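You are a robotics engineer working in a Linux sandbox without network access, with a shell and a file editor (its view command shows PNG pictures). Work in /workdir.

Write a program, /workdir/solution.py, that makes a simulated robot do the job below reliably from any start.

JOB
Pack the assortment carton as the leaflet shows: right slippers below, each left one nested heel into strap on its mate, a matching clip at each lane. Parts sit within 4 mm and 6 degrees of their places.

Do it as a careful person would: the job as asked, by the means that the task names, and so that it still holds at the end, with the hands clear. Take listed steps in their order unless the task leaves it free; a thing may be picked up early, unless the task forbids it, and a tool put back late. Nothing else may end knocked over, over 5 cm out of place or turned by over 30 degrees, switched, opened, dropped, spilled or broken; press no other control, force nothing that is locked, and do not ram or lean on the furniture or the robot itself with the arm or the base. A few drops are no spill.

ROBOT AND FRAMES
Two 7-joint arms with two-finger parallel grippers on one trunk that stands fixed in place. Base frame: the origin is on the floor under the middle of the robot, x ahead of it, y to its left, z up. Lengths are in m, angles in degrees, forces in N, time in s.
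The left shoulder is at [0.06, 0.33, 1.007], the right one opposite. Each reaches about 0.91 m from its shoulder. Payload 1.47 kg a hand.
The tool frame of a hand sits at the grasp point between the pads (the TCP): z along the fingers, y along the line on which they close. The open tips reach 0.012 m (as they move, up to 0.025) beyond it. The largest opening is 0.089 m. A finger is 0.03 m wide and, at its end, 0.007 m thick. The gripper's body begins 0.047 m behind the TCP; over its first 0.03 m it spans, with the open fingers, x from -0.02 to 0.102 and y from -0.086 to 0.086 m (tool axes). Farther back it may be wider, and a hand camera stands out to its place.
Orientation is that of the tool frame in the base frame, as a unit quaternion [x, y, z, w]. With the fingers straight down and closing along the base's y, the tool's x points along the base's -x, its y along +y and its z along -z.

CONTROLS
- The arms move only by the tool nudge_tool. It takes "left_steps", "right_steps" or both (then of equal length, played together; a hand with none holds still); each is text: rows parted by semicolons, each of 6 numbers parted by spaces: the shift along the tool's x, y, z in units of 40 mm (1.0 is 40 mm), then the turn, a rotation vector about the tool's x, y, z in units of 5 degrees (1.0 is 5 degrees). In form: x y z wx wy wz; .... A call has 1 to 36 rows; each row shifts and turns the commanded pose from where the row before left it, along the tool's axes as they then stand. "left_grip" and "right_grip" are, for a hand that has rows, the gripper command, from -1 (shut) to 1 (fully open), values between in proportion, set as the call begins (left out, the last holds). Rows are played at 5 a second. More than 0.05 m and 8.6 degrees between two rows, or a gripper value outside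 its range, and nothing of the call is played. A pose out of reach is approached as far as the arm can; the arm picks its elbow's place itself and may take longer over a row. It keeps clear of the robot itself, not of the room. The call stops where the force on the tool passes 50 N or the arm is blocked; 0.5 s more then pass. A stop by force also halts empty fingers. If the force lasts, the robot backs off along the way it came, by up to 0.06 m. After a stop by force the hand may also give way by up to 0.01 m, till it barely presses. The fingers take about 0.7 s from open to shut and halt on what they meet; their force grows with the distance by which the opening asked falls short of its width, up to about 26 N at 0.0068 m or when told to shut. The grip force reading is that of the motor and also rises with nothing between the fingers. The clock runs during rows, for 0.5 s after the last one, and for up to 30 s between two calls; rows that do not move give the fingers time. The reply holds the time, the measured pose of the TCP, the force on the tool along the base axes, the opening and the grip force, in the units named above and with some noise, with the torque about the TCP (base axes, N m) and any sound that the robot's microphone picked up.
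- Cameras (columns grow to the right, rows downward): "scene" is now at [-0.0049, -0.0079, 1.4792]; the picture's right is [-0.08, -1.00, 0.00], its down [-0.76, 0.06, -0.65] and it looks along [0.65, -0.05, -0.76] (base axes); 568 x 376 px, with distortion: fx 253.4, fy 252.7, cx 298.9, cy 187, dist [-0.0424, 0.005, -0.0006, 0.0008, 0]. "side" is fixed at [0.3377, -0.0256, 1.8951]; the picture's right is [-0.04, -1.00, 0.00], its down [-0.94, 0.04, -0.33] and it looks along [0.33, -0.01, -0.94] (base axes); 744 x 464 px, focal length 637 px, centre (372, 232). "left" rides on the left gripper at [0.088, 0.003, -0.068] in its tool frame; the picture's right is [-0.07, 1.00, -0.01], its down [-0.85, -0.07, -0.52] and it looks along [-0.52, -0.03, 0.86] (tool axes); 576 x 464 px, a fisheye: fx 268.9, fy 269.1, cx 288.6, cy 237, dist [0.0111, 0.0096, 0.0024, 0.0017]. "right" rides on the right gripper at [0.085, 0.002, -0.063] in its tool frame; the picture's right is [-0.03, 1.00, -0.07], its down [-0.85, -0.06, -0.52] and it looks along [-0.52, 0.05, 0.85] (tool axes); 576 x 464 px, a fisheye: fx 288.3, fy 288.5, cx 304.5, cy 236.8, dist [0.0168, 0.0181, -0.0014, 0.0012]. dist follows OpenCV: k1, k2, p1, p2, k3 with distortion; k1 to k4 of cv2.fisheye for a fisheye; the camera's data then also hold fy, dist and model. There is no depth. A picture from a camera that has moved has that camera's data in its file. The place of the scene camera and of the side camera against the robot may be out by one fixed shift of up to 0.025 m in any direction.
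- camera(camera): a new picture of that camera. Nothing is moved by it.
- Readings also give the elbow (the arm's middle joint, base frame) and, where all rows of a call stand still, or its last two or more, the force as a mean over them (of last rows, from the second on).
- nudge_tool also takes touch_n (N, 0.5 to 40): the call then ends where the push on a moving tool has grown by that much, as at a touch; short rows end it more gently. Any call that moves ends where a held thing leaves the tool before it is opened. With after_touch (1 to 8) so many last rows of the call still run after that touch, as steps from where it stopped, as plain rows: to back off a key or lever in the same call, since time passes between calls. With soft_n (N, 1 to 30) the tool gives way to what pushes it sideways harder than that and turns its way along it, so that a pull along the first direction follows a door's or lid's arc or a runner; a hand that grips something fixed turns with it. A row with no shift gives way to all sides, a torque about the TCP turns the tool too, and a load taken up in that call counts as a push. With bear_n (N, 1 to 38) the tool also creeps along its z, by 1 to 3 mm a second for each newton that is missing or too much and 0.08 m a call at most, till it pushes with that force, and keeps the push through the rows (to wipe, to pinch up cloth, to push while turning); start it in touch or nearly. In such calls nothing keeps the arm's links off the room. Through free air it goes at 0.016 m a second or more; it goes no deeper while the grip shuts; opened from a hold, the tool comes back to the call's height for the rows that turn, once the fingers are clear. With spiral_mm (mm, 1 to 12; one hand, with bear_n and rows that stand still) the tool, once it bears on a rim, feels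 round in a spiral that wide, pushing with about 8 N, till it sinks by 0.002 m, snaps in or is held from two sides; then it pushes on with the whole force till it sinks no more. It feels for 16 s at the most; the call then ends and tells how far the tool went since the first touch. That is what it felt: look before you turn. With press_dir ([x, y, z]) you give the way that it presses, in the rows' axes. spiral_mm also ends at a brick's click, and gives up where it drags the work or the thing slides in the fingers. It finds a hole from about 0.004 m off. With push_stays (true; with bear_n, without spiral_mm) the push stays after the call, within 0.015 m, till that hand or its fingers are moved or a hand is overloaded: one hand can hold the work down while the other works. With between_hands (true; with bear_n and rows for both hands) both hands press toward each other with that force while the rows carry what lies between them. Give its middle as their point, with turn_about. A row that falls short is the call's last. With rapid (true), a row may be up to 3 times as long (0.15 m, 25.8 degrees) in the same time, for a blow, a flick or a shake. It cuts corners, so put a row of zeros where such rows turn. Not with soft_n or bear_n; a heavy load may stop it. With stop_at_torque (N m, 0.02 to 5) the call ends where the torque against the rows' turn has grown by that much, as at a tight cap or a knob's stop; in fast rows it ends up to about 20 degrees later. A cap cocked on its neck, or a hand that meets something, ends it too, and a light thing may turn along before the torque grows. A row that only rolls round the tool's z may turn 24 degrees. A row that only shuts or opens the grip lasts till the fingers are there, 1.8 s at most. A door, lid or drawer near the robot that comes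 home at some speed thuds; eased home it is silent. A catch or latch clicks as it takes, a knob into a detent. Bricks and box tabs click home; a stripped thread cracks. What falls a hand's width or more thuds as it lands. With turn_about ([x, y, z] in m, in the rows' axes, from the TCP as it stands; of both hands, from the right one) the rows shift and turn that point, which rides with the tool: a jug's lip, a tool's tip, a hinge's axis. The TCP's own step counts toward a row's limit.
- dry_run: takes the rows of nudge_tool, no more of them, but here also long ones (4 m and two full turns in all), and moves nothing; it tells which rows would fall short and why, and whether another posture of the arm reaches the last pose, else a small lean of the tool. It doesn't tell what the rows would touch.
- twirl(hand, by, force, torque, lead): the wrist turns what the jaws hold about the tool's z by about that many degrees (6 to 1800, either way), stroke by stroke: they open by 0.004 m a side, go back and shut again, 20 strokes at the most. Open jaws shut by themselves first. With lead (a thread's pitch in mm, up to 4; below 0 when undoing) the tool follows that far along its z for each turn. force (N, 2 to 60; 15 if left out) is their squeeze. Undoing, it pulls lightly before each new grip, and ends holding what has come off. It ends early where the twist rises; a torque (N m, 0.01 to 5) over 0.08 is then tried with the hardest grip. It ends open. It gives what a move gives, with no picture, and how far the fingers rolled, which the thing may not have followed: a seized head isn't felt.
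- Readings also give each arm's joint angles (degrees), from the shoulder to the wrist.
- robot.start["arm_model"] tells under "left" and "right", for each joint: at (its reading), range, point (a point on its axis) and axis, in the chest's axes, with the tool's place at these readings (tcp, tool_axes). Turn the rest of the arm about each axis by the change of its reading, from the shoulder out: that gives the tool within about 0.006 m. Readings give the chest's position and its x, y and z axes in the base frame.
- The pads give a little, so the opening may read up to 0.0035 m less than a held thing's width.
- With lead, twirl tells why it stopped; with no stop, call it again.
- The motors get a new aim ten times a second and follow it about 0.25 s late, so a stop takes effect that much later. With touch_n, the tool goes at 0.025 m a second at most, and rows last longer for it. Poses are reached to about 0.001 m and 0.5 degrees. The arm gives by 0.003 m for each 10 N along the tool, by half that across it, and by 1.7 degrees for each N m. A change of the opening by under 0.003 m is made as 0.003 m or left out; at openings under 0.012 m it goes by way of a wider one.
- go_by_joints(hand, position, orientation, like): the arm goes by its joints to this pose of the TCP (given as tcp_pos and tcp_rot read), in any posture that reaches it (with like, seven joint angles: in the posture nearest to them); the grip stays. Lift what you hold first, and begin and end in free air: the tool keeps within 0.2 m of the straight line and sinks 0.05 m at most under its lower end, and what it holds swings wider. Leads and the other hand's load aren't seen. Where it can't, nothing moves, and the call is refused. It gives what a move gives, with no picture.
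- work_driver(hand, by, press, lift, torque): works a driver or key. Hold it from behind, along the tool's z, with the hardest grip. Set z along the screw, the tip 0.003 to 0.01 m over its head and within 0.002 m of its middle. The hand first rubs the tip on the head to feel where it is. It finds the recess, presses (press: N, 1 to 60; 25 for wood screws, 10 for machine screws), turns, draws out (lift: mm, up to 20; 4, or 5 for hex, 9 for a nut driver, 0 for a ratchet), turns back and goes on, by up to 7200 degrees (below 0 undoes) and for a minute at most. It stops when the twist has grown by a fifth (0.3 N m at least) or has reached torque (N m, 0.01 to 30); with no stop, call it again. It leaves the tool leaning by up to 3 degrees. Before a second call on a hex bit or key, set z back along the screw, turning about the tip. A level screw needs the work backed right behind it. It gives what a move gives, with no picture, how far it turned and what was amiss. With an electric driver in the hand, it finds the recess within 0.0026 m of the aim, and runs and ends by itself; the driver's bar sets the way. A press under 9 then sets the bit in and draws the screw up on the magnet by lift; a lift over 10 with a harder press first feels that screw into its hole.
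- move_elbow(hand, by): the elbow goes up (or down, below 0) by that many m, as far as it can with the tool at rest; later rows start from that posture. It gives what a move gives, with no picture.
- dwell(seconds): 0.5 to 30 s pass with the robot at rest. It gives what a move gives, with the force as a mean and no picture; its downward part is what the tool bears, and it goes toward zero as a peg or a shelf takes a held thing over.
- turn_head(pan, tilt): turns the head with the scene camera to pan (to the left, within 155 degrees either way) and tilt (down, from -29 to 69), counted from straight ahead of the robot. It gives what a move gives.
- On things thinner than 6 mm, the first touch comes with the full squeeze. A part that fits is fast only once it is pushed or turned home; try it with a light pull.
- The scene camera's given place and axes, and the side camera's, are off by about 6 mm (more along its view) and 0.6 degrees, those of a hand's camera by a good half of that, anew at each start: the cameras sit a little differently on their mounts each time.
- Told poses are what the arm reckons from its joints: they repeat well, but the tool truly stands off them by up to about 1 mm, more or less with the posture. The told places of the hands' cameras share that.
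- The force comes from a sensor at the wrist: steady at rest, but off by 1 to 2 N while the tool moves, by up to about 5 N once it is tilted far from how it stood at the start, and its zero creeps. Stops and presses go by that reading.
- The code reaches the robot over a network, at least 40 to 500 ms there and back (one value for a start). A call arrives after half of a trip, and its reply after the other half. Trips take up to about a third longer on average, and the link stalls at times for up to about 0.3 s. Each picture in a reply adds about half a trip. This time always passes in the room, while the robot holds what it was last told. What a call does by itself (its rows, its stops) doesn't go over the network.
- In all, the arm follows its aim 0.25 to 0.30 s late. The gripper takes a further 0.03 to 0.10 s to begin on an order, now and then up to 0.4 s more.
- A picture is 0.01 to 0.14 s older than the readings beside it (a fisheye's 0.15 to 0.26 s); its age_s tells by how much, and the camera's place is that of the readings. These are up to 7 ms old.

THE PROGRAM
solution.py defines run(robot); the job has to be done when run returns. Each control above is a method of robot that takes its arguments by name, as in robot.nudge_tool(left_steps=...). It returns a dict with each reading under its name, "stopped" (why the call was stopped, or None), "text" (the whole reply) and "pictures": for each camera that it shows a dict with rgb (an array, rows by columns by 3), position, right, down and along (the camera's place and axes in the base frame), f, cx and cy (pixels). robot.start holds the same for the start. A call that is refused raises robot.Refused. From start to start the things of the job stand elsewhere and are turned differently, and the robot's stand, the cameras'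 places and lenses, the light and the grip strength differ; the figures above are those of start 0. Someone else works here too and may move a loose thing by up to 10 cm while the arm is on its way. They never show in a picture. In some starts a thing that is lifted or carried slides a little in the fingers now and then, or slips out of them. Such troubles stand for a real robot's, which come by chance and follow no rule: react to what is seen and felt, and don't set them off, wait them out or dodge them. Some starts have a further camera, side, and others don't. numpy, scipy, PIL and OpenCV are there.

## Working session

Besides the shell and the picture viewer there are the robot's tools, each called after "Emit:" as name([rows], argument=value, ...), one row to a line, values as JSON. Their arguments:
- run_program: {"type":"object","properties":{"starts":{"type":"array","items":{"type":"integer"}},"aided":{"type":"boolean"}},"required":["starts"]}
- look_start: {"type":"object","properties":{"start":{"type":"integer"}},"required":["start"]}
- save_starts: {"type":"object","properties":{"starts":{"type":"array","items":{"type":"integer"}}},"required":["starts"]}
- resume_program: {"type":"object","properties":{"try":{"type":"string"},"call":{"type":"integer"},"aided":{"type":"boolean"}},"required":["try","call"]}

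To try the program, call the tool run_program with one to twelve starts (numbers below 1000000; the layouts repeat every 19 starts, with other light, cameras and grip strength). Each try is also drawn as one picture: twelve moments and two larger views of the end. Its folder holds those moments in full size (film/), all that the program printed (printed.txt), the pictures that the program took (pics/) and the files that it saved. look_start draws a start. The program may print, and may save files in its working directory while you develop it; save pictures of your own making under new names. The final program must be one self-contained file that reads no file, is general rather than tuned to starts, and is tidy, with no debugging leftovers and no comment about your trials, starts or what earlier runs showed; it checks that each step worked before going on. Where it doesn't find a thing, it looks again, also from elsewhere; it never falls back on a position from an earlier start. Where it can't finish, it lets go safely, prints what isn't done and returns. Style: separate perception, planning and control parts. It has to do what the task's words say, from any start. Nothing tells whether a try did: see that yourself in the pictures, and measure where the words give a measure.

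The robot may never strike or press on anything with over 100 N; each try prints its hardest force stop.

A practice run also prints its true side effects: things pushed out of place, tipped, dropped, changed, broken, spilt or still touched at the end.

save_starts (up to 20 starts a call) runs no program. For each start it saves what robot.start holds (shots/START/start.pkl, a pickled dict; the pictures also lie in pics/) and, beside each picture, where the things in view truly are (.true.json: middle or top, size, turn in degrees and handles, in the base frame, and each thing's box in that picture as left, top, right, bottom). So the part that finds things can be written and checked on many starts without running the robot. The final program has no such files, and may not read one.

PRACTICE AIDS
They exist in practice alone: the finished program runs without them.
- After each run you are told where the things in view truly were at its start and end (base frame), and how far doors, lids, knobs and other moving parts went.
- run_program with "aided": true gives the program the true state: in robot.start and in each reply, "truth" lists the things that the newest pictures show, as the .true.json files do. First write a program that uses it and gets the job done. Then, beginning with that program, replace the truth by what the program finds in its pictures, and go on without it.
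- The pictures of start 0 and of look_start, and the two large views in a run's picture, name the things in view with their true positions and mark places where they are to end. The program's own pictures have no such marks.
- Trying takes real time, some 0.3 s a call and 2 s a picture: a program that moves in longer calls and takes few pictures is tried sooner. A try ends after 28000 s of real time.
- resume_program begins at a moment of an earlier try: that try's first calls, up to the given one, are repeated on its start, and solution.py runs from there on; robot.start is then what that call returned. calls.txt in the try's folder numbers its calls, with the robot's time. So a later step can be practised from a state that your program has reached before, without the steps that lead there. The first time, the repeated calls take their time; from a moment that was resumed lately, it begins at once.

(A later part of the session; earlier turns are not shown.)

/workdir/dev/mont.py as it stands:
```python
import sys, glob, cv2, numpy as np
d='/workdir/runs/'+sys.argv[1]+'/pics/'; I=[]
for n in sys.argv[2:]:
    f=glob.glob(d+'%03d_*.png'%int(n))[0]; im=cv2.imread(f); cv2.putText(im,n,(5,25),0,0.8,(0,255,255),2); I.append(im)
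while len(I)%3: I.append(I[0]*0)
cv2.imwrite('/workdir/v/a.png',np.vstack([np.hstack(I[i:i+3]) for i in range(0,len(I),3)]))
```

View /workdir/v/a.png

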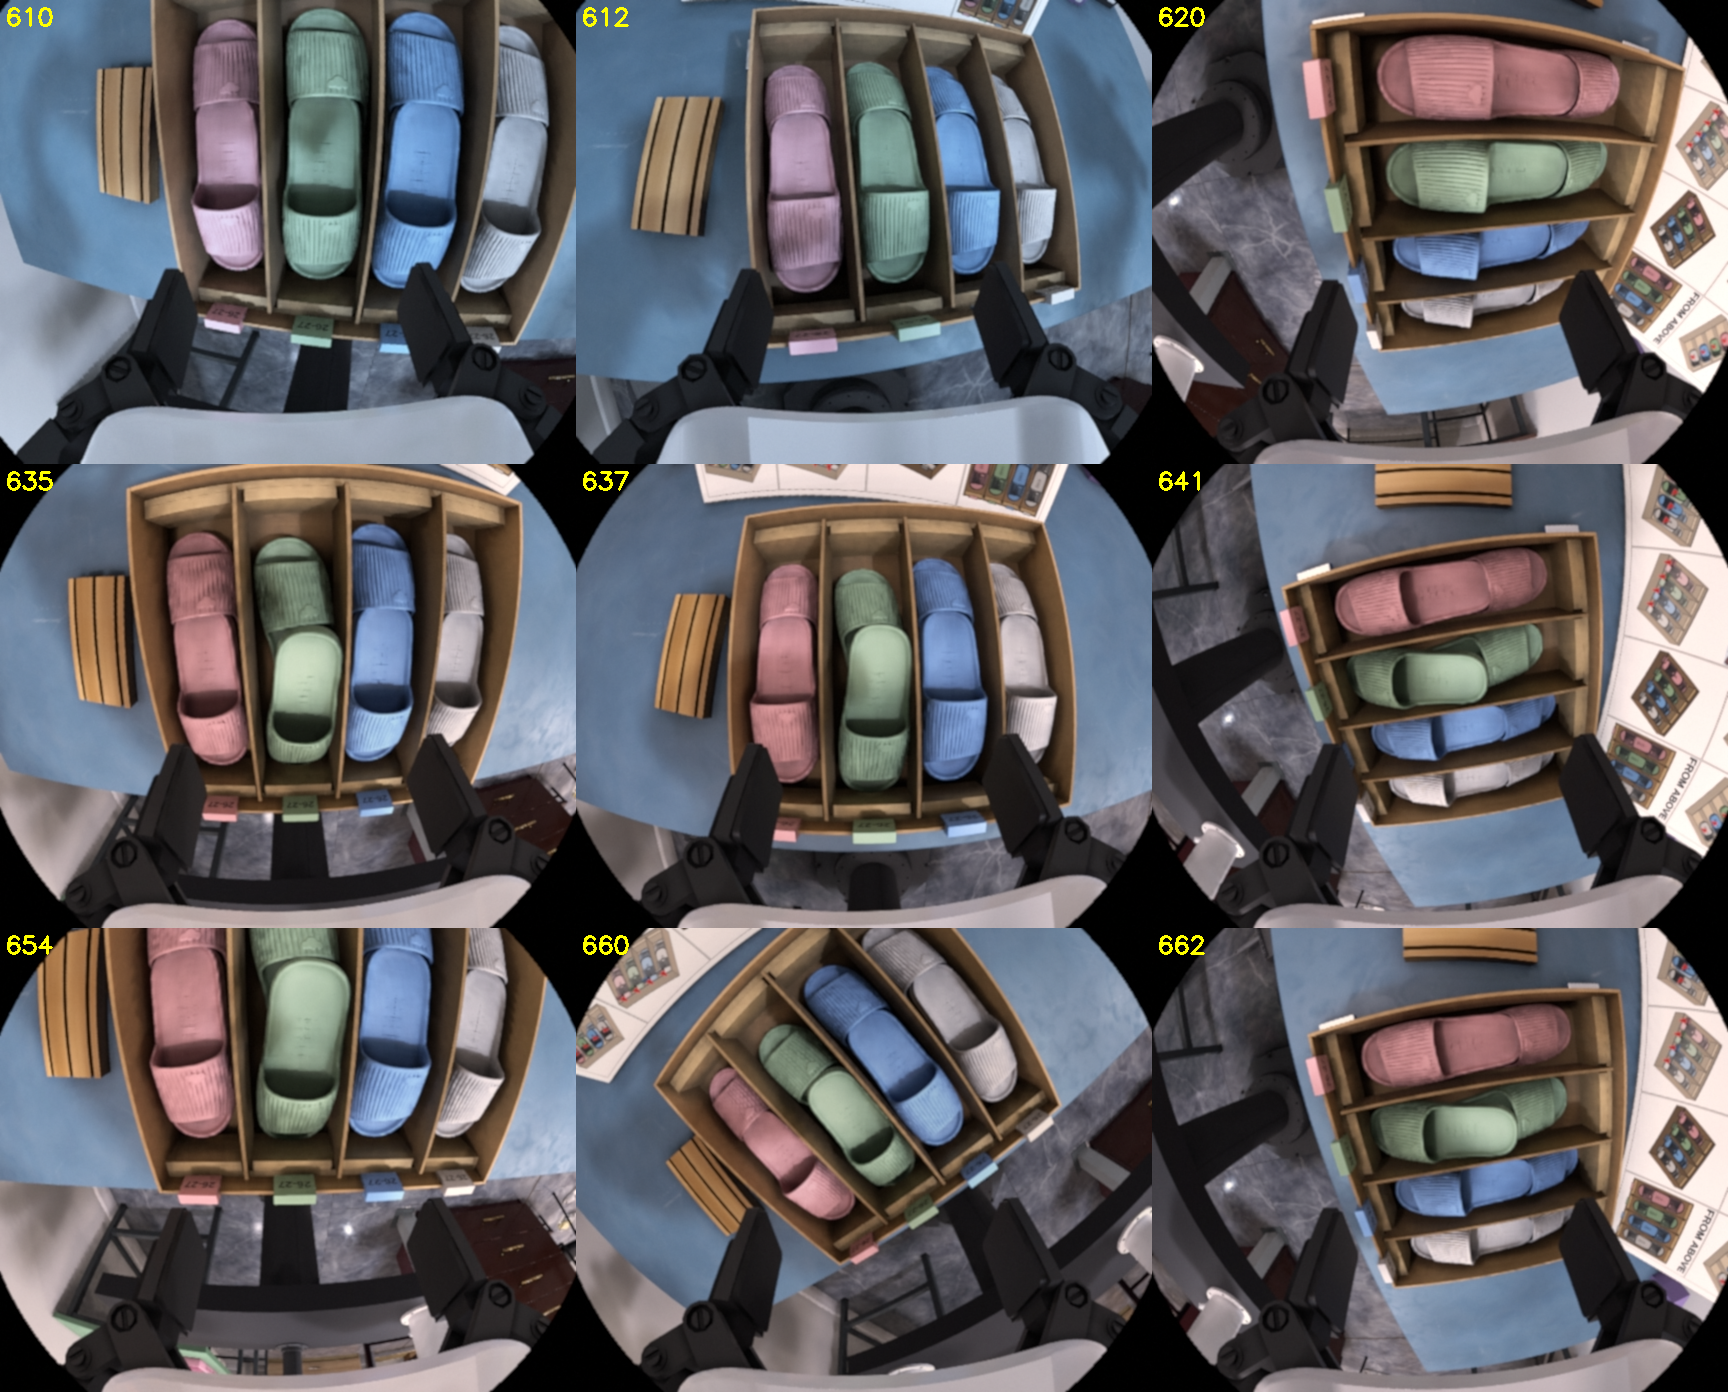

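```bash
cd /workdir; cat src/40_plan.py
```

```text
# ======================================================================================================
# Planning
# ======================================================================================================

SLIPPER_OFFSET = 32.8  # from the carton's middle, along the lane
SPRING_BACK = vec(1.2, 1.0, 0)  # how a left slipper shifts in the carton as its squeezed strap is let go
MOST_LEAN = 66  # of a hand, off the vertical
NEATLY, WELL_ENOUGH, AS_ASKED, ROUGHLY = (2.3, 3.5), (3, 4.7), (4, 6), (14, 14)  # tolerances: distance and angle


class Place:
    """Where a part belongs, in the carton's frame."""

    def __init__(self, name, shape, lane, point, yaw):
        self.name, self.shape, self.lane = name, shape, lane
        self.point, self.yaw = vec(*point), yaw

    def pose(self, bench, offset=(0, 0, 0), yaw=0):
        return bench.carton.pose @ Pose((self.point + offset) * bench.scale, yaw=self.yaw + yaw)

    def takes(self, part):
        return part.shape is self.shape and part.lane == self.lane

    def error(self, bench, part):
        """How far the part is from this place, and by what angle it is turned."""
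        wanted = part.moved(self.pose(bench))
        angle = min(angle_of(wanted.pose.R.T @ part.pose.R @ turn(Z * yaw)) for yaw in (0, part.shape.period))
        return np.linalg.norm(part.middle - wanted.middle), angle

    def holds(self, bench, part, tolerance):
        return self.takes(part) and np.all(np.less(self.error(bench, part), tolerance))

    def filled(self, bench, tolerance):
        return any(self.holds(bench, part, tolerance) for part in bench.parts)


def packing_list():
    """The leaflet's steps, in their order. Lanes count from the left."""
    end, wall = CARTON_SIZE[0] / 2 - WALL - END_PIECE_SIZE[1] / 2, (WALL - CARTON_SIZE[0]) / 2
    ends = [Place(f'{name} end piece', END_PIECE, None, (k * end, 0, FLOOR), -90 * k)
            for name, k in (('far', 1), ('near', -1))]
    dividers = [Place(f'{name} divider', DIVIDER, None, (0, k * LANE_PITCH, FLOOR), 0)
                for name, k in (('right', -1), ('middle', 0), ('left', 1))]
    rights, lefts, clips = [], [], []
    for lane in range(4):
        y, label = (1.5 - lane) * LANE_PITCH, f'of lane {lane + 1}'
        rights.append(Place(f'right slipper {label}', RIGHT_SLIPPER, lane, (SLIPPER_OFFSET, y, FLOOR), -90))
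        lefts.append(Place(f'left slipper {label}', LEFT_SLIPPER, lane, (-SLIPPER_OFFSET, y, NEST), 90))
        clips.append(Place(f'clip {label}', CLIP, lane, (wall, y, CLIP_SEAT), 90))
    return ends + dividers + rights + lefts + clips


class Reach:
    """What one arm can reach."""

    def __init__(self, sign):
        self.shoulder = vec(60, 330 * sign, 1007)

    def azimuth(self, point):
        return bearing(point - self.shoulder)

    def outward(self, point):
        return unit((point - self.shoulder) * (1, 1, 0))

    def slack(self, pose):
        """How much farther the arm could stretch with its TCP at this pose."""
        wrist = (pose((0, 0, -247)) - self.shoulder) @ pose.R
        return 649 - np.hypot(wrist[2], np.hypot(*wrist[:2]) - 76)

    def twist(self, pose):
        """How far the hand's camera side is turned from pointing away from the shoulder."""
        return wrap(heading_and_lean(pose.R)[0] - self.azimuth(pose.p))

    def posture(self, pose):
        """With the elbow up: how far the wrist would be from the shoulder, and how far it would be bent and rolled."""
        fingers, forearm = pose.R[:, 2], self.outward(pose.p)
        for _ in range(2):
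            wrist = pose((0, 0, -247)) - 76 * unit(forearm - fingers * (forearm @ fingers)) - self.shoulder
            length, side = np.linalg.norm(wrist), toward(bearing(wrist) + 90)
            forearm = turn(side * (12.8 + arccos((351 ** 2 + length ** 2 - 298 ** 2) / (702 * length)))) @ unit(wrist)
        return length, 90 - arccos(fingers @ turn(side * 90) @ forearm), abs(bearing(forearm @ pose.R))

    def cramped(self, pose):
        """Whether the arm would be folded too far, or the wrist straight or at its stop."""
        length, bend, roll = self.posture(pose)
        return length < 330 or bend < 5 or roll > 165

    def covers(self, pose, slack=6):
        return (self.slack(pose) > slack and pose.tilt > 180 - MOST_LEAN and abs(self.twist(pose)) < 142
                and not self.cramped(pose))

    def strain(self, pose):
        _, bend, roll = self.posture(pose)
        return (max(0, abs(self.twist(pose)) - 90) / 10 + max(0, 20 - self.slack(pose)) / 4
                + max(0, 25 - bend) * (roll > 120))

    def eased(self, pose):
        """The pose, leaning outward by a few degrees if the arm can't quite reach it."""
        for _ in range(12):
            if self.slack(pose) > 3:
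                break
            pose = pose.turned(np.cross(self.outward(pose.p), Z) / 2)
        return pose

    def nearest(self, pose):
        """The pose, drawn toward the shoulder as far as is needed."""
        for _ in range(150):
            if self.slack(pose) > 4:
                break
            pose = pose.shifted(-2 * self.outward(pose.p))
        return pose


Grasp = collections.namedtuple('Grasp', 'local lean entry width shut cost')
Grasp.__doc__ = """A way to hold a part: the hand's pose in the part's frame, and the openings at which the fingers
enter, touch and hold."""

Span = collections.namedtuple('Span', 'middle floor entry width shut')
STRAP_SPAN = Span(STRAP_MIDDLE, FOOTBED - 1, 62, 52, 40.5)  # from the strap's rear edge to its front edge
TOE_SPAN = Span(39, 1.5, 86, 76.5, 63)                      # from the strap's rear edge to the toe

SLIPPER_PINCHES = ((X, (0, 12, 9), 60, 50), (X, (0, -52, 9), 50, 40), (X, (0, 48, 9), 56, 46),
                   (Z, (0, -50, 8.5), 17, 9), (Z, (0, 18, 21), 42, 31))
PINCHES = {  # the line along which the fingers close, the point between them, where they touch and hold
    END_PIECE: [(Z, (along, 0, 23), 46, 0) for along in (0, -45, 45, -95, 95, -125, 125)],
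    DIVIDER: [(Z, (along, 0, 28.5), 57, 0) for along in (0, -45, 45, -85, 85, -110, 110)],
    RIGHT_SLIPPER: SLIPPER_PINCHES,
    LEFT_SLIPPER: SLIPPER_PINCHES,
    CLIP: ((X, (0, 0, 20.5), 32, 0), (X, (0, 0, 6), 32, 0), (Y, (0, 0, 12.5), 10, 0), (Z, (0, 0, 12.5), 25, 0))}


def plate_grasps(part):
    """Across the thickness of an end piece, a divider or a clip, leaning along its length."""
    _, width, height = part.shape.size * part.scale
    for heading, lean in itertools.product((0, 180), range(0, 31 if part.shape is END_PIECE else 51, 5)):
        rise = 15 * sin(lean)
        if part.shape is END_PIECE:
            options = [(along, height - depth, lean + abs(along) + 28 - depth)
                       for along in (0, -25, 25) for depth in (28, 23, 18)]
        elif part.shape is DIVIDER:
            options = [(along + 5, height - depth, abs(lean - 20) - along + 25 - depth)
                       for along in (0, -20, -40) for depth in (25, 20)]
        else:
            options = [(rise * 0.6 - back, max(height - depth, 4 + rise), lean + 2 * (15 - depth + back))
                       for depth in (15, 10) for back in (0, 8)]
        for along, level, cost in options:
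            local = Pose(yaw=heading) @ at_tips(vec(along, 0, level), hand_rotation(0, (lean, 0)), width)
            yield Grasp(local, lean, max(width + 9, 15), width, 0, cost)


def lengthwise_grasp(part, span, heading, lean, pitch, skew=0, inset=11):
    """Along a slipper, leaning sideways.

    The strap is soft and slopes: it takes a moderate squeeze, by fingers that are pitched toward the heel.
    """
    middle, floor, entry, width, shut = vec(*span) * part.scale
    slant = -1 if part.shape is RIGHT_SLIPPER else 1
    R = turn(Z * (slant + skew)) @ turn(-X * pitch) @ turn(Z * heading) @ hand_rotation(0, (lean, 0))
    tips = vec(inset * min(1, lean / 25) * cos(heading), middle - 0.15 * pitch,
               floor + 15 * sin(lean) + entry / 2 * abs(sin(pitch)))
    cost = lean + (13 - pitch) ** 2 / 4 + abs(skew) - inset + 11
    return Grasp(at_tips(tips, R, width - 4), lean, min(entry + 0.9 * abs(skew), WIDE), width, shut, cost)


def grasps_for(part, span=STRAP_SPAN, pitches=(13, 10, 7)):
    if part.shape in SLIPPERS:
        return [lengthwise_grasp(part, span, *way) for way in itertools.product((0, 180), range(0, 46, 5), pitches)]
    return list(plate_grasps(part))


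def pinches_for(bench, part):
    """Grasps from all sides that are open to a hand, however the part lies."""
    play = 12 if part.shape in SLIPPERS else 8
    floor = bench.table + FLOOR * (bench.area_of(part) == 0) + min(1, part.shape.size.min() / 2 - 1.4)
    asides = (0, 7, -7, 11, -11, 13.5, -13.5) if part.shape is CLIP else (0,)
    for (axis, point, width, shut), angle, sign, aside in itertools.product(
            PINCHES[part.shape], range(0, 360, 15), (-1, 1), asides):
        fingers = turn(axis * angle) @ np.roll(axis, 1)
        R = np.c_[np.cross(sign * axis, fingers), sign * axis, fingers]
        slopes, tips, width = part.pose.R[2] @ R, vec(*point) * part.scale + aside * R[:, 0], width * part.scale
        lean = arccos(-slopes[2])
        if lean < MOST_LEAN:
            room = (part.pose(tips)[2] - abs(slopes[:2]) @ (15, width / 2 + 10) - floor) / cos(lean)
            for depth in {min(room, most) for most in (8, 3) if room > -1}:
                local = at_tips(tips + depth * fingers, R, width)
                if hand_gap(part.pose @ local, width + play, part.boxes()) > 0:
                    cost = lean / 2 + abs(aside) + 2 * (8 - depth) + np.hypot(*point[:2]) / 5
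                    yield Grasp(local, lean, width + play, width, shut * part.scale, cost)


@functools.lru_cache
def hand_balls(opening):
    """The middles and radii of balls that fill the hand, its camera and the wrist, in the tool's frame."""
    balls, others = [], [Box(Pose(), (32, -25, -110), (104, 25, -46)), Box(Pose(), (-42, -42, -240), (42, 42, -130))]
    for box in hand_boxes(Pose(), opening) + others:
        axes = [np.linspace(a, b, min(8, int((b - a) / 5) + 2)) for a, b in zip(box.low, box.high)]
        middles = box.pose(list(itertools.product(*axes)))
        balls.append((middles, -box.distance(middles)))
    return [np.concatenate(part) for part in zip(*balls)]


def hand_gap(hand, opening, boxes, ceiling=np.inf):
    """The gap between the hand and the nearest of the boxes, all of which are well below the ceiling."""
    middles, radii = hand_balls(round(opening))
    middles = hand(middles)
    low = middles[:, 2] < ceiling
    return min([(box.distance(middles[low]) - radii[low]).min(initial=99) for box in boxes], default=99)


def clearance(bench, hand, opening, *but):
    """The gap between the hand and whatever is nearest, leaving out the things named."""
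    near = [box for box in bench.boxes(*but) + bench.fixtures if box.distance(hand.p) < 220]
    table = Box(Pose(), (0, -2000, 0), (2000, 2000, bench.table))
    return min(hand_gap(hand, opening, [table, bench.leaflet]), hand_gap(hand, opening, near, bench.table + 125))


def between_tips(hand, opening, boxes):
    """Whether one of the boxes stands between the fingertips."""
    left, right = hand([[(x, side * opening / 2, finger_reach(opening)) for x in (-15, 15)] for side in (-1, 1)])
    return any(box.hides(corner, right, -0.5).any() for box in boxes for corner in left)


def clear_grasps(bench, part, grasps, least_gap=0):
    return [grasp for grasp in grasps if clearance(bench, part.pose @ grasp.local, grasp.entry, part) > least_gap]


def hand_cost(bench, arm, hand, opening, part):
    """How awkward it is for the arm to have its hand at this pose."""
    gap = clearance(bench, hand, opening, part) if arm.reach.covers(hand) else -np.inf
    astride = part.shape is CLIP and opening < CLIP_SIZE[2]
    if gap < -3 or not astride and between_tips(hand, opening, bench.walls(part)):
        return np.inf
    failures = sum(np.linalg.norm(pose.p - hand.p) < 4 and angle_of(pose.R.T @ hand.R) < 7 for pose in bench.blocked)
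    return arm.reach.strain(hand) + 15 * max(0, 3 - gap) + 40 * max(0, -gap) + 40 * failures


Carry = collections.namedtuple('Carry', 'cost arm grasp goal onward', defaults=[None])


def best_carry(bench, arms, part, grasps, goals, lift=75, start=None, limit=np.inf):
    """The best way for an arm to take the part to one of the goals, or None.

    A goal is a cost and a pose in the carton's frame. The part is taken where it is, or else at `start`.
    """
    best, goals = None, sorted(goals, key=lambda goal: goal[0])
    for arm, grasp in sorted(itertools.product(arms, grasps), key=lambda way: way[1].cost):
        if not goals or grasp.cost + goals[0][0] >= limit:
            break
        taking = grasp.cost + hand_cost(bench, arm, (start or part.pose) @ grasp.local, grasp.entry, part)
        for cost, goal in goals:
            if taking + cost >= limit:
                break
            hand = bench.carton.pose @ goal @ grasp.local
            if arm.reach.covers(hand.shifted(Z * lift), 4):
                total = taking + cost + hand_cost(bench, arm, hand, grasp.entry, part)
                if total < limit:
                    best, limit = Carry(total, arm, grasp, goal), total
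    return best


def toe_up(pose, angle):
    """A slipper's pose, tipped about its heel."""
    return pose.turned(pose.R[:, 0] * angle, pose(-Y * 70))


def landings(place, scale):
    """The poses at which the hand may let go of the part for this place; the rest of the way it is pushed."""
    def pose(x, yaw=0):
        return Pose(vec(x, *place.point[1:]) * scale, yaw=place.yaw + yaw)
    if place.shape is END_PIECE:
        return [(abs(place.point[0] - x) / 5 + (abs(place.yaw + skew) > 90), pose(x, skew))
                for x in range(-55, 40, 15) for skew in (-25, 25)]
    if place.shape is RIGHT_SLIPPER:
        return [(cost + angle, toe_up(pose(x), angle)) for cost, x in ((0, -20), (2, -30), (6, -38))
                for angle in (0, 4, 8)]
    return [(0, pose(place.point[0], yaw)) for yaw in range(0, 360, place.shape.period)]


def clip_route(bench, clip, goal):
    """A clip goes round the carton and low along the top of its wall, so that it can't fall in among the slippers."""
    side, height = bench.area_of(clip), bench.table + goal.p[2] + CLIP_SIZE[2] + 7
    corner = Pose((goal.p[0], side * (CARTON_SIZE[1] * bench.scale / 2 + 12), 0), goal.R)
    route = [clip.pose] + [bench.carton.pose @ pose for pose in [corner] * abs(side) + [goal]]
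    return [pose.shifted(Z * (height - pose.p[2])) for pose in route]


def seats(bench, part, place):
    """The goal for a part that is nearly in its place. A right slipper is only brought in line with it."""
    yaw = part.shape.period * round(wrap(part.pose.yaw - place.pose(bench).yaw) / part.shape.period)
    along = min(0, (bench.local(part.pose.p) - place.point)[0]) * (part.shape is RIGHT_SLIPPER)
    aside = -0.7 * SPRING_BACK[1] * (part.shape is LEFT_SLIPPER)
    return [(0, bench.carton.pose.inverse @ place.pose(bench, (along, aside, 0), yaw))]


def in_line(bench, part, place):
    """Whether the part stands on the carton's floor, turned as it should be and off its place only lengthwise."""
    _, aside, above = bench.local(part.pose.p) - place.point
    return abs(aside) < 12 and abs(above) < 4 and place.error(bench, part)[1] < 15


def wants_pull(bench, part, place):
    """Whether a right slipper is too far along its lane for a push to steer it into its place."""
    along, aside, _ = bench.local(part.pose.p) - place.point
    only_short = along < 0 and abs(aside) < 1.5 and place.error(bench, part)[1] < 3
    return part.shape is RIGHT_SLIPPER and in_line(bench, part, place) and along > -25 and not only_short


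def wants_push(bench, part, place):
    """Whether a push along the carton is what the part needs."""
    steerable = abs(bench.local(part.pose.p) - place.point)[1] < 6.5 and place.error(bench, part)[1] < 8.5
    return in_line(bench, part, place) and (part.shape is END_PIECE or part.shape is RIGHT_SLIPPER and steerable)


def sole_gap(bench, part, pose, others):
    """The gap between a slipper's sole at this pose and the other things."""
    rim = pose(part.shape.plan[0][::3] * (1, 1, 0.2) * bench.scale)
    sole = np.concatenate([rim * (1 - t) + rim.mean(0) * t for t in (0, 0.4, 0.8)])
    return min([box.distance(sole).min() for other in others if other is not part for box in other.boxes()], default=99)


def resting_places(bench, part):
    """Where a slipper can wait for another grip: across the tops of two dividers."""
    goals, slippers = [], [other for other in bench.parts if other.shape in SLIPPERS and not bench.area_of(other)]
    for x, side, yaw, skew in itertools.product((-60, -25, 5, 25), (-1, 1), (0, 180), (0, -20, 20)):
        centre = vec(x, side * LANE_PITCH / 2, FLOOR + DIVIDER_SIZE[2]) * bench.scale
        goal = Pose(centre, yaw=yaw + skew) @ Pose(-6 * Y)
        if sole_gap(bench, part, bench.carton.pose @ goal, slippers) > 5:
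            goals.append((abs(skew) / 2 + (x + 60) / 20, goal))
    return goals


def direct_carry(bench, arms, part, place, start=None):
    """Only a nearly upright hand has room to lay a slipper into its lane."""
    grasps = [grasp for grasp in grasps_for(part) if grasp.lean <= 15 or part.shape not in SLIPPERS]
    limit = 50 if part.shape in SLIPPERS else 100 if part.shape is CLIP else np.inf
    return best_carry(bench, arms, part, grasps, landings(place, bench.scale), start=start, limit=limit)


def staging_carry(bench, arms, part, place):
    """Lays a slipper where it can be taken anew for a direct carry."""
    rests = []
    for cost, goal in resting_places(bench, part):
        onward = direct_carry(bench, arms, part, place, bench.carton.pose @ goal)
        if onward:
            rests.append((cost + 2 * onward.cost, goal))
    by_strap = [grasp._replace(cost=1.5 * grasp.cost) for grasp in grasps_for(part)]
    return best_carry(bench, arms, part, grasps_for(part, TOE_SPAN) + by_strap, rests, limit=115)


def free_spots(bench, part):
    """A few spots on the table that have room round them and lie well within reach, each with its cost."""
    spots = np.array([spot + by for spot in bench.spots for by in around(25)])
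    room = np.min([box.distance(spots + Z * 8) for box in bench.boxes(part) + bench.fixtures], axis=0)
    costs = np.maximum(0, 100 - room) / 2 + abs(bench.local(spots)[:, 0] + 40) / 5
    for _ in range(4):
        best = np.argmin(costs)
        yield costs[best], spots[best]
        costs = costs + 1000 * (np.linalg.norm(spots - spots[best], axis=1) < 60)


def righting_carry(bench, arms, part, least_gap):
    """Takes a part that lies awkwardly to a free spot, and leaves it as nearly upright as the grasp allows."""
    tips = [(150, 90 * X)]
    if part.shape in SLIPPERS:
        tips = [(25, 20 * X), (60, 40 * X), (110, 60 * X), (30, 25 * Y), (70, 50 * Y), (200, 90 * Y)]
    tips = [(0, np.eye(3)), (300, part.pose.R)] + [(cost, turn(sign * tip)) for cost, tip in tips for sign in (-1, 1)]
    goals, boxes = [], bench.boxes(part) + bench.fixtures
    for (spot_cost, spot), yaw, (cost, tip) in itertools.product(free_spots(bench, part), range(0, 360, 30), tips):
        tipped = part.moved(Pose(R=turn(Z * yaw) @ tip))
        laid = part.moved(tipped.pose.shifted(spot - np.r_[tipped.middle[:2], tipped.lowest]))
        if min(box.distance(laid.spine).min() for box in boxes) > np.median(part.shape.size) / 2 + 8:
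            top_away = 40 * laid.pose.R[0, 2] * (part.shape is CLIP)
            unchanged = max(0, 90 - angle_of(laid.pose.R.T @ part.pose.R)) * (cost >= 150)
            goals.append((spot_cost + cost + top_away + unchanged, bench.carton.pose.inverse @ laid.pose))
    grasps = [*pinches_for(bench, part), *grasps_for(part), *grasps_for(part, TOE_SPAN) * (part.shape in SLIPPERS)]
    return best_carry(bench, arms, part, clear_grasps(bench, part, grasps, least_gap), goals, 60)


def press_points(part):
    """Points on top of the part by which it can be drawn along."""
    if part.shape in SLIPPERS and part.pose.tilt < 30:
        footbed = [(0, 62), *itertools.product((0, -12, 12, -17, 17, -22, 22), (-50, -18))]
        return [part.at(x, y, FOOTBED) for x, y in footbed] + [part.at(*STRAP[1][3])]
    plumbs = part.spine[np.s_[30:31] if part.shape is CLIP else np.s_[::15], None] + np.outer(range(40, -1, -1), Z)
    return [plumb[np.argmin(np.maximum(0, np.min([box.distance(plumb) for box in part.boxes()], axis=0)))]
            for plumb in plumbs]


def presses_for(part):
    """Ways to set a corner of the shut fingers on the part, best low down and on its middle line."""
    for point, heading, lean in itertools.product(press_points(part), range(-90, 91, 15), (0, 20, 35, 45, 55, 62)):
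        R = turn(Z * heading) @ hand_rotation(0, (lean, 0))
        hand = at_tips(point + Z + R[:, 0] * 15 * (lean > 0), R, 0)
        cost = lean / 2 + abs(heading) / 10 + (point[2] - part.lowest) + np.linalg.norm(point - part.middle) / 10
        cost += np.hypot(*(part.spine - point).T[:2]).min() + 5 * max(0, -4 - hand_gap(hand, 0, part.boxes()))
        yield Grasp(part.pose.inverse @ hand, lean, 0, 0, 0, cost)


def awkwardness(bench, arms, part, grasps, pose):
    """The mean cost of the first few grasps that would be open with the part at this pose."""
    costs = (grasp.cost + hand_cost(bench, arm, pose @ grasp.local, grasp.entry, part)
             for grasp in grasps for arm in arms)
    return np.mean([*itertools.islice((cost for cost in costs if cost < 120), 4), 300, 300, 300, 300][:4])


def raking_carry(bench, arms, part, grasps):
    """Shut fingers press on a part that is hemmed in or far off, and draw it to where these grasps are open."""
    boxes, grasps, goals = bench.boxes(part) + bench.fixtures, sorted(grasps, key=lambda grasp: grasp.cost), []
    half = np.median(part.shape.size) / 2

    def gaps(thing):
        return np.minimum([box.distance(thing.spine).min() for box in boxes], half)
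    for length, way, swing in itertools.product((15, 35, 60, 90), range(0, 360, 30), (0, -25, 25)):
        stages = [part.moved(part.pose.turned(Z * swing * share, part.middle).shifted(length * share * toward(way)))
                  for share in (0.25, 0.5, 0.75, 1)]
        crowding, end = np.max(gaps(part) - np.min([gaps(stage) for stage in stages], axis=0)), stages[-1]
        walled = any(box.hides(part.spine[::15], end.spine[::15], -1).any() for box in bench.walls(part))
        if crowding < 20 and not walled and (not bench.area_of(end) or bench.on_table(end.middle)):
            room = min(box.distance(end.spine).min() for box in bench.boxes(part)) - half
            cost = (awkwardness(bench, arms, part, grasps, end.pose) * (1.4 - min(room, 30) / 75) + 4 * crowding
                    + abs(swing) + length / 10 + abs(bench.local(end.middle)[0] + 20) / 3)
            goals.append((cost, bench.carton.pose.inverse @ end.pose))
    return best_carry(bench, arms, part, list(presses_for(part)), goals, 0)


def hands_apart(*grasps):
    """Whether two hands can hold a part at once with these grasps."""
    return all(hand_gap(a.local, a.entry, hand_boxes(b.local, b.entry)) > 18 for a, b in itertools.permutations(grasps))


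def handover_carry(bench, arms, part, place):
    """One hand takes a lying plate by its edges and holds out its top to the other, which takes it by its faces."""
    best, pinches = None, clear_grasps(bench, part, pinches_for(bench, part))
    for (giver, taker), out, yaw, roll in itertools.product(itertools.permutations(arms), (0, 50), range(0, 360, 15),
                                                            (-45, 45)):
        pose = Pose((620 + out, out * giver.sign, bench.table + 130), turn(Z * yaw) @ turn(X * roll))
        onward = pose.R[1, 2] * taker.sign > 0.45 and direct_carry(bench, [taker], part, place, pose)
        if onward:
            grasps = [grasp for grasp in pinches if hands_apart(grasp, onward.grasp)]
            carry = best_carry(bench, [giver], part, grasps, [(onward.cost, bench.carton.pose.inverse @ pose)], 0,
                               limit=best.cost if best else np.inf)
            best = carry._replace(onward=onward) if carry else best
    return best
```

```bash
cd /workdir; ls dev; cat dev/data.py; cat dev/thaw.py dev/guard.py; cat seg ats; ./build dev
```

```text
ba.py
base.py
cal.pkl
cart0.py
cases.py
collect.py
cols.pkl
data.py
ex1.py
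ex10.py
ex2.py
ex20.py
ex3.py
ex3h.py
ex4.py
ex5.py
ex5h.py
ex6.py
ex7.py
ex8.py
fake.py
finals.py
guard.py
hull.npy
hull.py
judge.py
lay.py
lay2.py
leaf0.npy
leaf0.py
leaf1.py
leaf2.py
lint.py
meas.py
mont.py
mot.py
sab.py
sabA.py
show.py
slip.npy
slipfit.py
spy.py
t1.py
t10.py
t11.py
t12.py
t13.py
t14.py
t15.py
t16.py
t17.py
t18.py
t19.py
t2.py
t20.py
t21.py
t22.py
t23.py
t24.py
t25.py
t26.py
t27.py
t28.py
t29.py
t3.py
t30.py
t31.py
t32.py
t33.py
t34.py
t35.py
t36.py
t37.py
t38.py
t39.py
t4.py
t40.py
t5.py
t6.py
t7.py
t8.py
t9.py
thaw.py
x1.py
import sys,pickle,glob,json; sys.path.insert(0,'/workdir/dev')
from mont import mont
for f in sorted(glob.glob('/workdir/src/*.py')): exec(compile(open(f).read(),f,'exec'))
from lay import things
np.set_printoptions(suppress=True,linewidth=200,precision=2)
STARTS=[2,11,18,1,12,14,17]
def data(n):
    D=pickle.load(open(f'/workdir/runs/012_start{n}/data.pkl','rb'))
    return {k:[View(p,Pose(a,b),w) for p,a,b,w in v] for k,v in D.items()}
def bgr(v,g=0.8): return np.ascontiguousarray((255*(np.clip(v.image,0,255)[...,::-1]/255)**g).astype(np.uint8))
def save(ims,cols,scale=1,name='a'): cv2.imwrite(f'/workdir/v/{name}.png',mont(ims,cols,scale))
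def draw(im,v,t,col=(0,0,255),screens=(),k=1):
    P,_,_=t.shape.edges(t.pose.inverse(v.pose.p)/t.scale); P=t.pose(P*t.scale); P=P[v.shows(P,screens)]
    for q in v.project(P): cv2.circle(im,tuple((((q+.5)*k-.5)*16).astype(int)),8,col,-1,cv2.LINE_AA,4)
def rv(R): return Rotation.from_matrix(R).as_rotvec(degrees=True)
def cal(n):
    C=pickle.load(open('/workdir/dev/cal.pkl','rb')); D=data(n)
    return {s:Thing(CARTON,Pose(*C[n,s][:2]),C[n,s][2]) for s in ('left','right') if (n,s) in C},{k:[v.corrected(Pose(*C[n,k[0]][3:])) for v in V] for k,V in D.items() if (n,k[0]) in C}
def crop(v,ts,c=None,r=150,k=2,screens=(),g=.8):
    im=cv2.resize(bgr(v,g),None,fx=k,fy=k,interpolation=cv2.INTER_CUBIC)
    for t in ts: draw(im,v,t,k=k,screens=screens)
    q=v.project(ts[0].at(0,0,ts[0].shape.size[2]*.7) if c is None else c)*k
    return cv2.getRectSubPix(im,(int(2*r*k),int(2*r*k)),tuple(np.round(q)+.5))
NAMES={END_PIECE:'piece',DIVIDER:'divider',RIGHT_SLIPPER:'right-foot',LEFT_SLIPPER:'left-foot',CLIP:'clip'}
def judge(f,T):
    key='slipper' if 'foot' in NAMES[f.shape] else NAMES[f.shape]; c=f.at(0,0,f.shape.size[2]/2)
    t=min([t for t in T if key in t['name']],key=lambda t:np.linalg.norm(vec(*t['centre'])*1e3-c),default=None)
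    if t is None or np.linalg.norm(vec(*t['centre'])*1e3-c)>25: return None,'?%.2f(%d,%d)'%(f.match,c[0],c[1])
    e=(c-vec(*t['centre'])*1e3)@f.pose.R
    return t,'%.2f[%.1f %.1f %.1f|%.1f]%s'%(f.match,*e,wrap(f.pose.yaw-t['yaw'],f.shape.period),'' if NAMES[f.shape] in t['name'] else 'FOOT')
exec(open('/workdir/dev/spy.py').read().replace("open('log.txt', 'w')","sys.stdout"))

class Lazy(dict):
    def __getitem__(s,k):
        n,p,a,b,w,c,d,cast,truth,load=dict.__getitem__(s,k); p=dict(p)
        p['rgb']=cv2.imdecode(p['rgb'],1); v=View(p,Pose(a,b),w); v.cast,v.truth,v.number,v.load=cast,truth,n,load and thaw_thing(load); return v.corrected(Pose(c,d))
    def truth(s,k): return dict.__getitem__(s,k)[8] or []
def views_of(run):
    f=open(glob.glob(f'/workdir/runs/{run}/views.pkl')[0],'rb'); V=Lazy()
    while True:
        try: r=pickle.load(f)
        except Exception: return V
        V[r[0]]=r
def quiet():
    global note
    note=lambda *a:None
def bench_of(run,n):
    S=pickle.load(open(f'/workdir/runs/{run}/state.pkl','rb'))['snaps']; S=S[max(k for k in S if k<=n)]
    b=Bench(thaw_thing(S['carton'])); b.parts=[thaw_thing(f) for f in S['parts']]; b.lane_tints=S['tints'] if run>'026' else .75*S['tints']+.25*S['tints'].mean(0)+PRINT_SHIFT; p,R,lo,hi=S['leaflet']; b.leaflet=Box(Pose(p,R),lo,hi); thaw_more(b,S); return b
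def test(P):
    P.pack()
def run(robot):
    robot = Spy(robot); P = Packer(robot)
    b = P.bench = Bench(thaw_thing(SNAP['carton'])); b.parts = [thaw_thing(f) for f in SNAP['parts']]; b.lane_tints = SNAP['tints']; thaw_more(b, SNAP)
    p, R, lo, hi = SNAP['leaflet']; b.leaflet = Box(Pose(p, R), lo, hi)
    for a in P.arms:
        mp, mR, ep, eR, a.cast = SNAP['arms'][a.side]; a.mount, a.mount_error = Pose(mp, mR), Pose(ep, eR)
        if 'offsets' in SNAP: a.correct(SNAP['offsets'][a.side], a.mount_error)
    try: test(P)
    except Trouble as t: note('STOPPED', t)
    verdict(P)

_run = run
def run(robot):
    try: _run(robot)
    except Exception: note('CRASH Error', '\n'.join(l for l in __import__('traceback').format_exc().split('\n')[-12:] if '^^' not in l))
#!/usr/bin/env python
"""./seg 022_start108 from to [width]: log lines by call number"""
import sys, re, glob
a, b = int(sys.argv[2]), int(sys.argv[3]); n = 0; run = sys.argv[1]
if '_' not in run: run = sorted(glob.glob('/workdir/runs/*_start' + run))[-1].split('/')[-1]
for l in open('/workdir/runs/%s/log.txt' % run):
    m = re.match(r'(\d+)\|', l); n = int(m[1]) if m else n
    l = ' '.join(l.split()); l = re.sub(r'stopped in row (\d+) \(\w+ hand\): ', r'r\1 ', l); l = re.sub(r'the held thing left the tool; the comm\w*', 'LEFT', l).replace(' of lane', '').replace('. ', ' ').replace('.]', ']')
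    if a <= n <= b and ' carton 0' not in l and 'unwound' not in l: print(l[:int(sys.argv[4]) if sys.argv[4:] else 150])
#!/usr/bin/env python
"""per place: the sequence of actions and resulting offsets"""
import glob, sys, re
for d in sorted(glob.glob('/workdir/runs/%s*' % sys.argv[1]), key=lambda d: int(d.split('start')[1])):
    out = []; cur = None
    for l in open(d + '/log.txt').read().split('\n'):
        w = l.split()
        if len(w) < 2 or '|' not in w[0]: continue
        if w[1] == '==':
            step = ''.join(x[:1] for x in w[2:] if x not in ('of', 'lane', 'slipper')).upper()
            if not cur or cur[0] != step: cur = [step]; out.append(cur)
        if cur is None: continue
        if w[1] == 'carry': cur.append(w[3][:2])
        if w[1] == 'at': cur.append('(' + ','.join('%.0f' % float(x) if abs(float(x)) > 9 else '%.1f' % float(x) for k, x in enumerate(re.findall(r'-?[\d.]+', ' '.join(w[2:]))) if k != 2 or abs(float(x)) > 2) + ')')
        if w[1] == 'TROUBLE': cur.append('!')
    print(d.split('start')[-1], '; '.join(''.join(c) for c in out if re.match(sys.argv[2], c[0])))
2395 solution.py
```

Emit:
run_program(starts=[190,182,188], aided=true)

```text
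start 190: the program ran to its end; ended at 1547 s after 636 calls; force stops 0; side effects: none; picture: runs/042_start190/film.png
truly, at the start (base frame, m): slotted end piece middle [0.682, -0.245, 0.759], turned -1.0 degrees; slotted end piece middle [0.679, -0.291, 0.759], turned 3.0 degrees; card divider middle [0.717, 0.208, 0.77], turned 170.0 degrees; card divider middle [0.712, 0.182, 0.77], turned 170.0 degrees; card divider middle [0.707, 0.156, 0.77], turned 170.0 degrees; small pink right-foot slipper middle [0.841, 0.352, 0.759], turned 7.0 degrees; small pink left-foot slipper middle [0.743, 0.322, 0.759], turned 169.0 degrees; pink size clip middle [0.712, -0.343, 0.749], turned 15.0 degrees; small green right-foot slipper middle [0.831, -0.468, 0.759], turned 14.0 degrees; small green left-foot slipper middle [0.665, 0.34, 0.759], turned -1.0 degrees; green size clip middle [0.519, -0.34, 0.749], turned -4.0 degrees; small blue right-foot slipper middle [0.723, -0.505, 0.759], turned 178.0 degrees; small blue left-foot slipper middle [0.567, 0.353, 0.759], turned -17.0 degrees; blue size clip middle [0.767, -0.336, 0.749], turned 2.0 degrees; small white right-foot slipper middle [0.633, -0.444, 0.759], turned -12.0 degrees; small white left-foot slipper middle [0.538, -0.449, 0.759], turned -23.0 degrees
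truly, at the end (base frame, m): slotted end piece middle [0.818, -0.052, 0.763], turned -92.0 degrees; slotted end piece middle [0.559, -0.045, 0.763], turned 88.0 degrees; card divider middle [0.691, 0.025, 0.769], turned 178.0 degrees; card divider middle [0.688, -0.048, 0.769], turned 178.0 degrees; card divider middle [0.686, -0.121, 0.769], turned 178.0 degrees; small pink right-foot slipper middle [0.721, 0.062, 0.763], turned -90.0 degrees; small pink left-foot slipper middle [0.66, 0.064, 0.78], turned 88.0 degrees; pink size clip middle [0.552, 0.066, 0.801], turned 88.0 degrees; small green right-foot slipper middle [0.72, -0.012, 0.763], turned -90.0 degrees; small green left-foot slipper middle [0.659, -0.01, 0.78], turned 88.0 degrees; green size clip middle [0.55, -0.007, 0.801], turned 88.0 degrees; small blue right-foot slipper middle [0.72, -0.087, 0.763], turned -90.0 degrees; small blue left-foot slipper middle [0.657, -0.084, 0.78], turned 88.0 degrees; blue size clip middle [0.549, -0.082, 0.801], turned 88.0 degrees; small white right-foot slipper middle [0.718, -0.16, 0.763], turned -92.0 degrees; small white left-foot slipper middle [0.655, -0.158, 0.78], turned 88.0 degrees
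The carton is packed.

start 182: the program ran to its end; ended at 1645 s after 708 calls; force stops 0; side effects: none; picture: runs/042_start182/film.png
truly, at the start (base frame, m): slotted end piece middle [0.647, -0.258, 0.755], turned 2.0 degrees; slotted end piece middle [0.628, -0.315, 0.755], turned 8.0 degrees; card divider middle [0.714, 0.197, 0.76], turned -174.0 degrees; card divider middle [0.715, 0.151, 0.765], turned -174.0 degrees; card divider middle [0.731, 0.109, 0.76], turned -172.0 degrees; small pink right-foot slipper middle [0.582, 0.363, 0.755], turned 8.0 degrees; small pink left-foot slipper middle [0.773, -0.46, 0.755], turned -9.0 degrees; pink size clip middle [0.709, -0.402, 0.745], turned -13.0 degrees; small green right-foot slipper middle [0.883, 0.26, 0.755], turned -180.0 degrees; small green left-foot slipper middle [0.515, -0.452, 0.755], turned -8.0 degrees; green size clip middle [0.653, -0.395, 0.745], turned -12.0 degrees; small blue right-foot slipper middle [0.915, -0.463, 0.755], turned -35.0 degrees; small blue left-foot slipper middle [0.77, 0.28, 0.755], turned 172.0 degrees; blue size clip middle [0.838, -0.374, 0.745], turned 15.0 degrees; small white right-foot slipper middle [0.624, -0.497, 0.755], turned -6.0 degrees; small white left-foot slipper middle [0.667, 0.325, 0.755], turned -1.0 degrees
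truly, at the end (base frame, m): slotted end piece middle [0.811, -0.081, 0.758], turned -94.0 degrees; slotted end piece middle [0.559, -0.065, 0.758], turned 86.0 degrees; card divider middle [0.69, -0.002, 0.764], turned 176.0 degrees; card divider middle [0.686, -0.074, 0.764], turned 176.0 degrees; card divider middle [0.681, -0.145, 0.764], turned 176.0 degrees; small pink right-foot slipper middle [0.724, 0.031, 0.758], turned -93.0 degrees; small pink left-foot slipper middle [0.661, 0.037, 0.775], turned 85.0 degrees; pink size clip middle [0.556, 0.043, 0.796], turned 87.0 degrees; small green right-foot slipper middle [0.719, -0.042, 0.758], turned -95.0 degrees; small green left-foot slipper middle [0.657, -0.036, 0.775], turned 86.0 degrees; green size clip middle [0.552, -0.029, 0.796], turned 86.0 degrees; small blue right-foot slipper middle [0.713, -0.112, 0.758], turned -92.0 degrees; small blue left-foot slipper middle [0.653, -0.107, 0.775], turned 86.0 degrees; blue size clip middle [0.548, -0.101, 0.796], turned 86.0 degrees; small white right-foot slipper middle [0.71, -0.182, 0.758], turned -95.0 degrees; small white left-foot slipper middle [0.647, -0.178, 0.775], turned 85.0 degrees
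The carton is packed.

start 188: the program ran to its end; ended at 1488 s after 682 calls; force stops 0; side effects: none; picture: runs/042_start188/film.png
truly, at the start (base frame, m): slotted end piece middle [0.683, -0.298, 0.758], turned -5.0 degrees; slotted end piece middle [0.682, -0.341, 0.758], turned -2.0 degrees; card divider middle [0.711, 0.133, 0.768], turned 167.0 degrees; card divider middle [0.705, 0.108, 0.768], turned 167.0 degrees; card divider middle [0.699, 0.082, 0.768], turned 167.0 degrees; small pink right-foot slipper middle [0.625, -0.524, 0.758], turned 162.0 degrees; small pink left-foot slipper middle [0.842, 0.273, 0.758], turned 6.0 degrees; pink size clip middle [0.573, -0.397, 0.747], turned 175.0 degrees; small green right-foot slipper middle [0.93, 0.251, 0.758], turned 14.0 degrees; small green left-foot slipper middle [0.524, -0.501, 0.758], turned 7.0 degrees; green size clip middle [0.676, -0.407, 0.747], turned 159.0 degrees; small blue right-foot slipper middle [0.608, 0.266, 0.758], turned -5.0 degrees; small blue left-foot slipper middle [0.714, -0.555, 0.758], turned -178.0 degrees; blue size clip middle [0.631, -0.383, 0.747], turned 171.0 degrees; small white right-foot slipper middle [0.886, -0.467, 0.758], turned -27.0 degrees; small white left-foot slipper middle [0.729, 0.257, 0.758], turned 14.0 degrees
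truly, at the end (base frame, m): slotted end piece middle [0.837, -0.124, 0.762], turned -98.0 degrees; slotted end piece middle [0.583, -0.09, 0.762], turned 82.0 degrees; card divider middle [0.72, -0.035, 0.767], turned 172.0 degrees; card divider middle [0.711, -0.107, 0.767], turned 172.0 degrees; card divider middle [0.701, -0.178, 0.767], turned 172.0 degrees; small pink right-foot slipper middle [0.754, -0.002, 0.762], turned -97.0 degrees; small pink left-foot slipper middle [0.693, 0.006, 0.779], turned 83.0 degrees; pink size clip middle [0.588, 0.021, 0.799], turned -98.0 degrees; small green right-foot slipper middle [0.746, -0.074, 0.762], turned -97.0 degrees; small green left-foot slipper middle [0.685, -0.066, 0.779], turned 83.0 degrees; green size clip middle [0.578, -0.051, 0.799], turned -97.0 degrees; small blue right-foot slipper middle [0.735, -0.147, 0.762], turned -97.0 degrees; small blue left-foot slipper middle [0.675, -0.138, 0.779], turned 80.0 degrees; blue size clip middle [0.569, -0.124, 0.799], turned -97.0 degrees; small white right-foot slipper middle [0.725, -0.219, 0.762], turned -96.0 degrees; small white left-foot slipper middle [0.665, -0.209, 0.779], turned 81.0 degrees
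The carton is packed.
```

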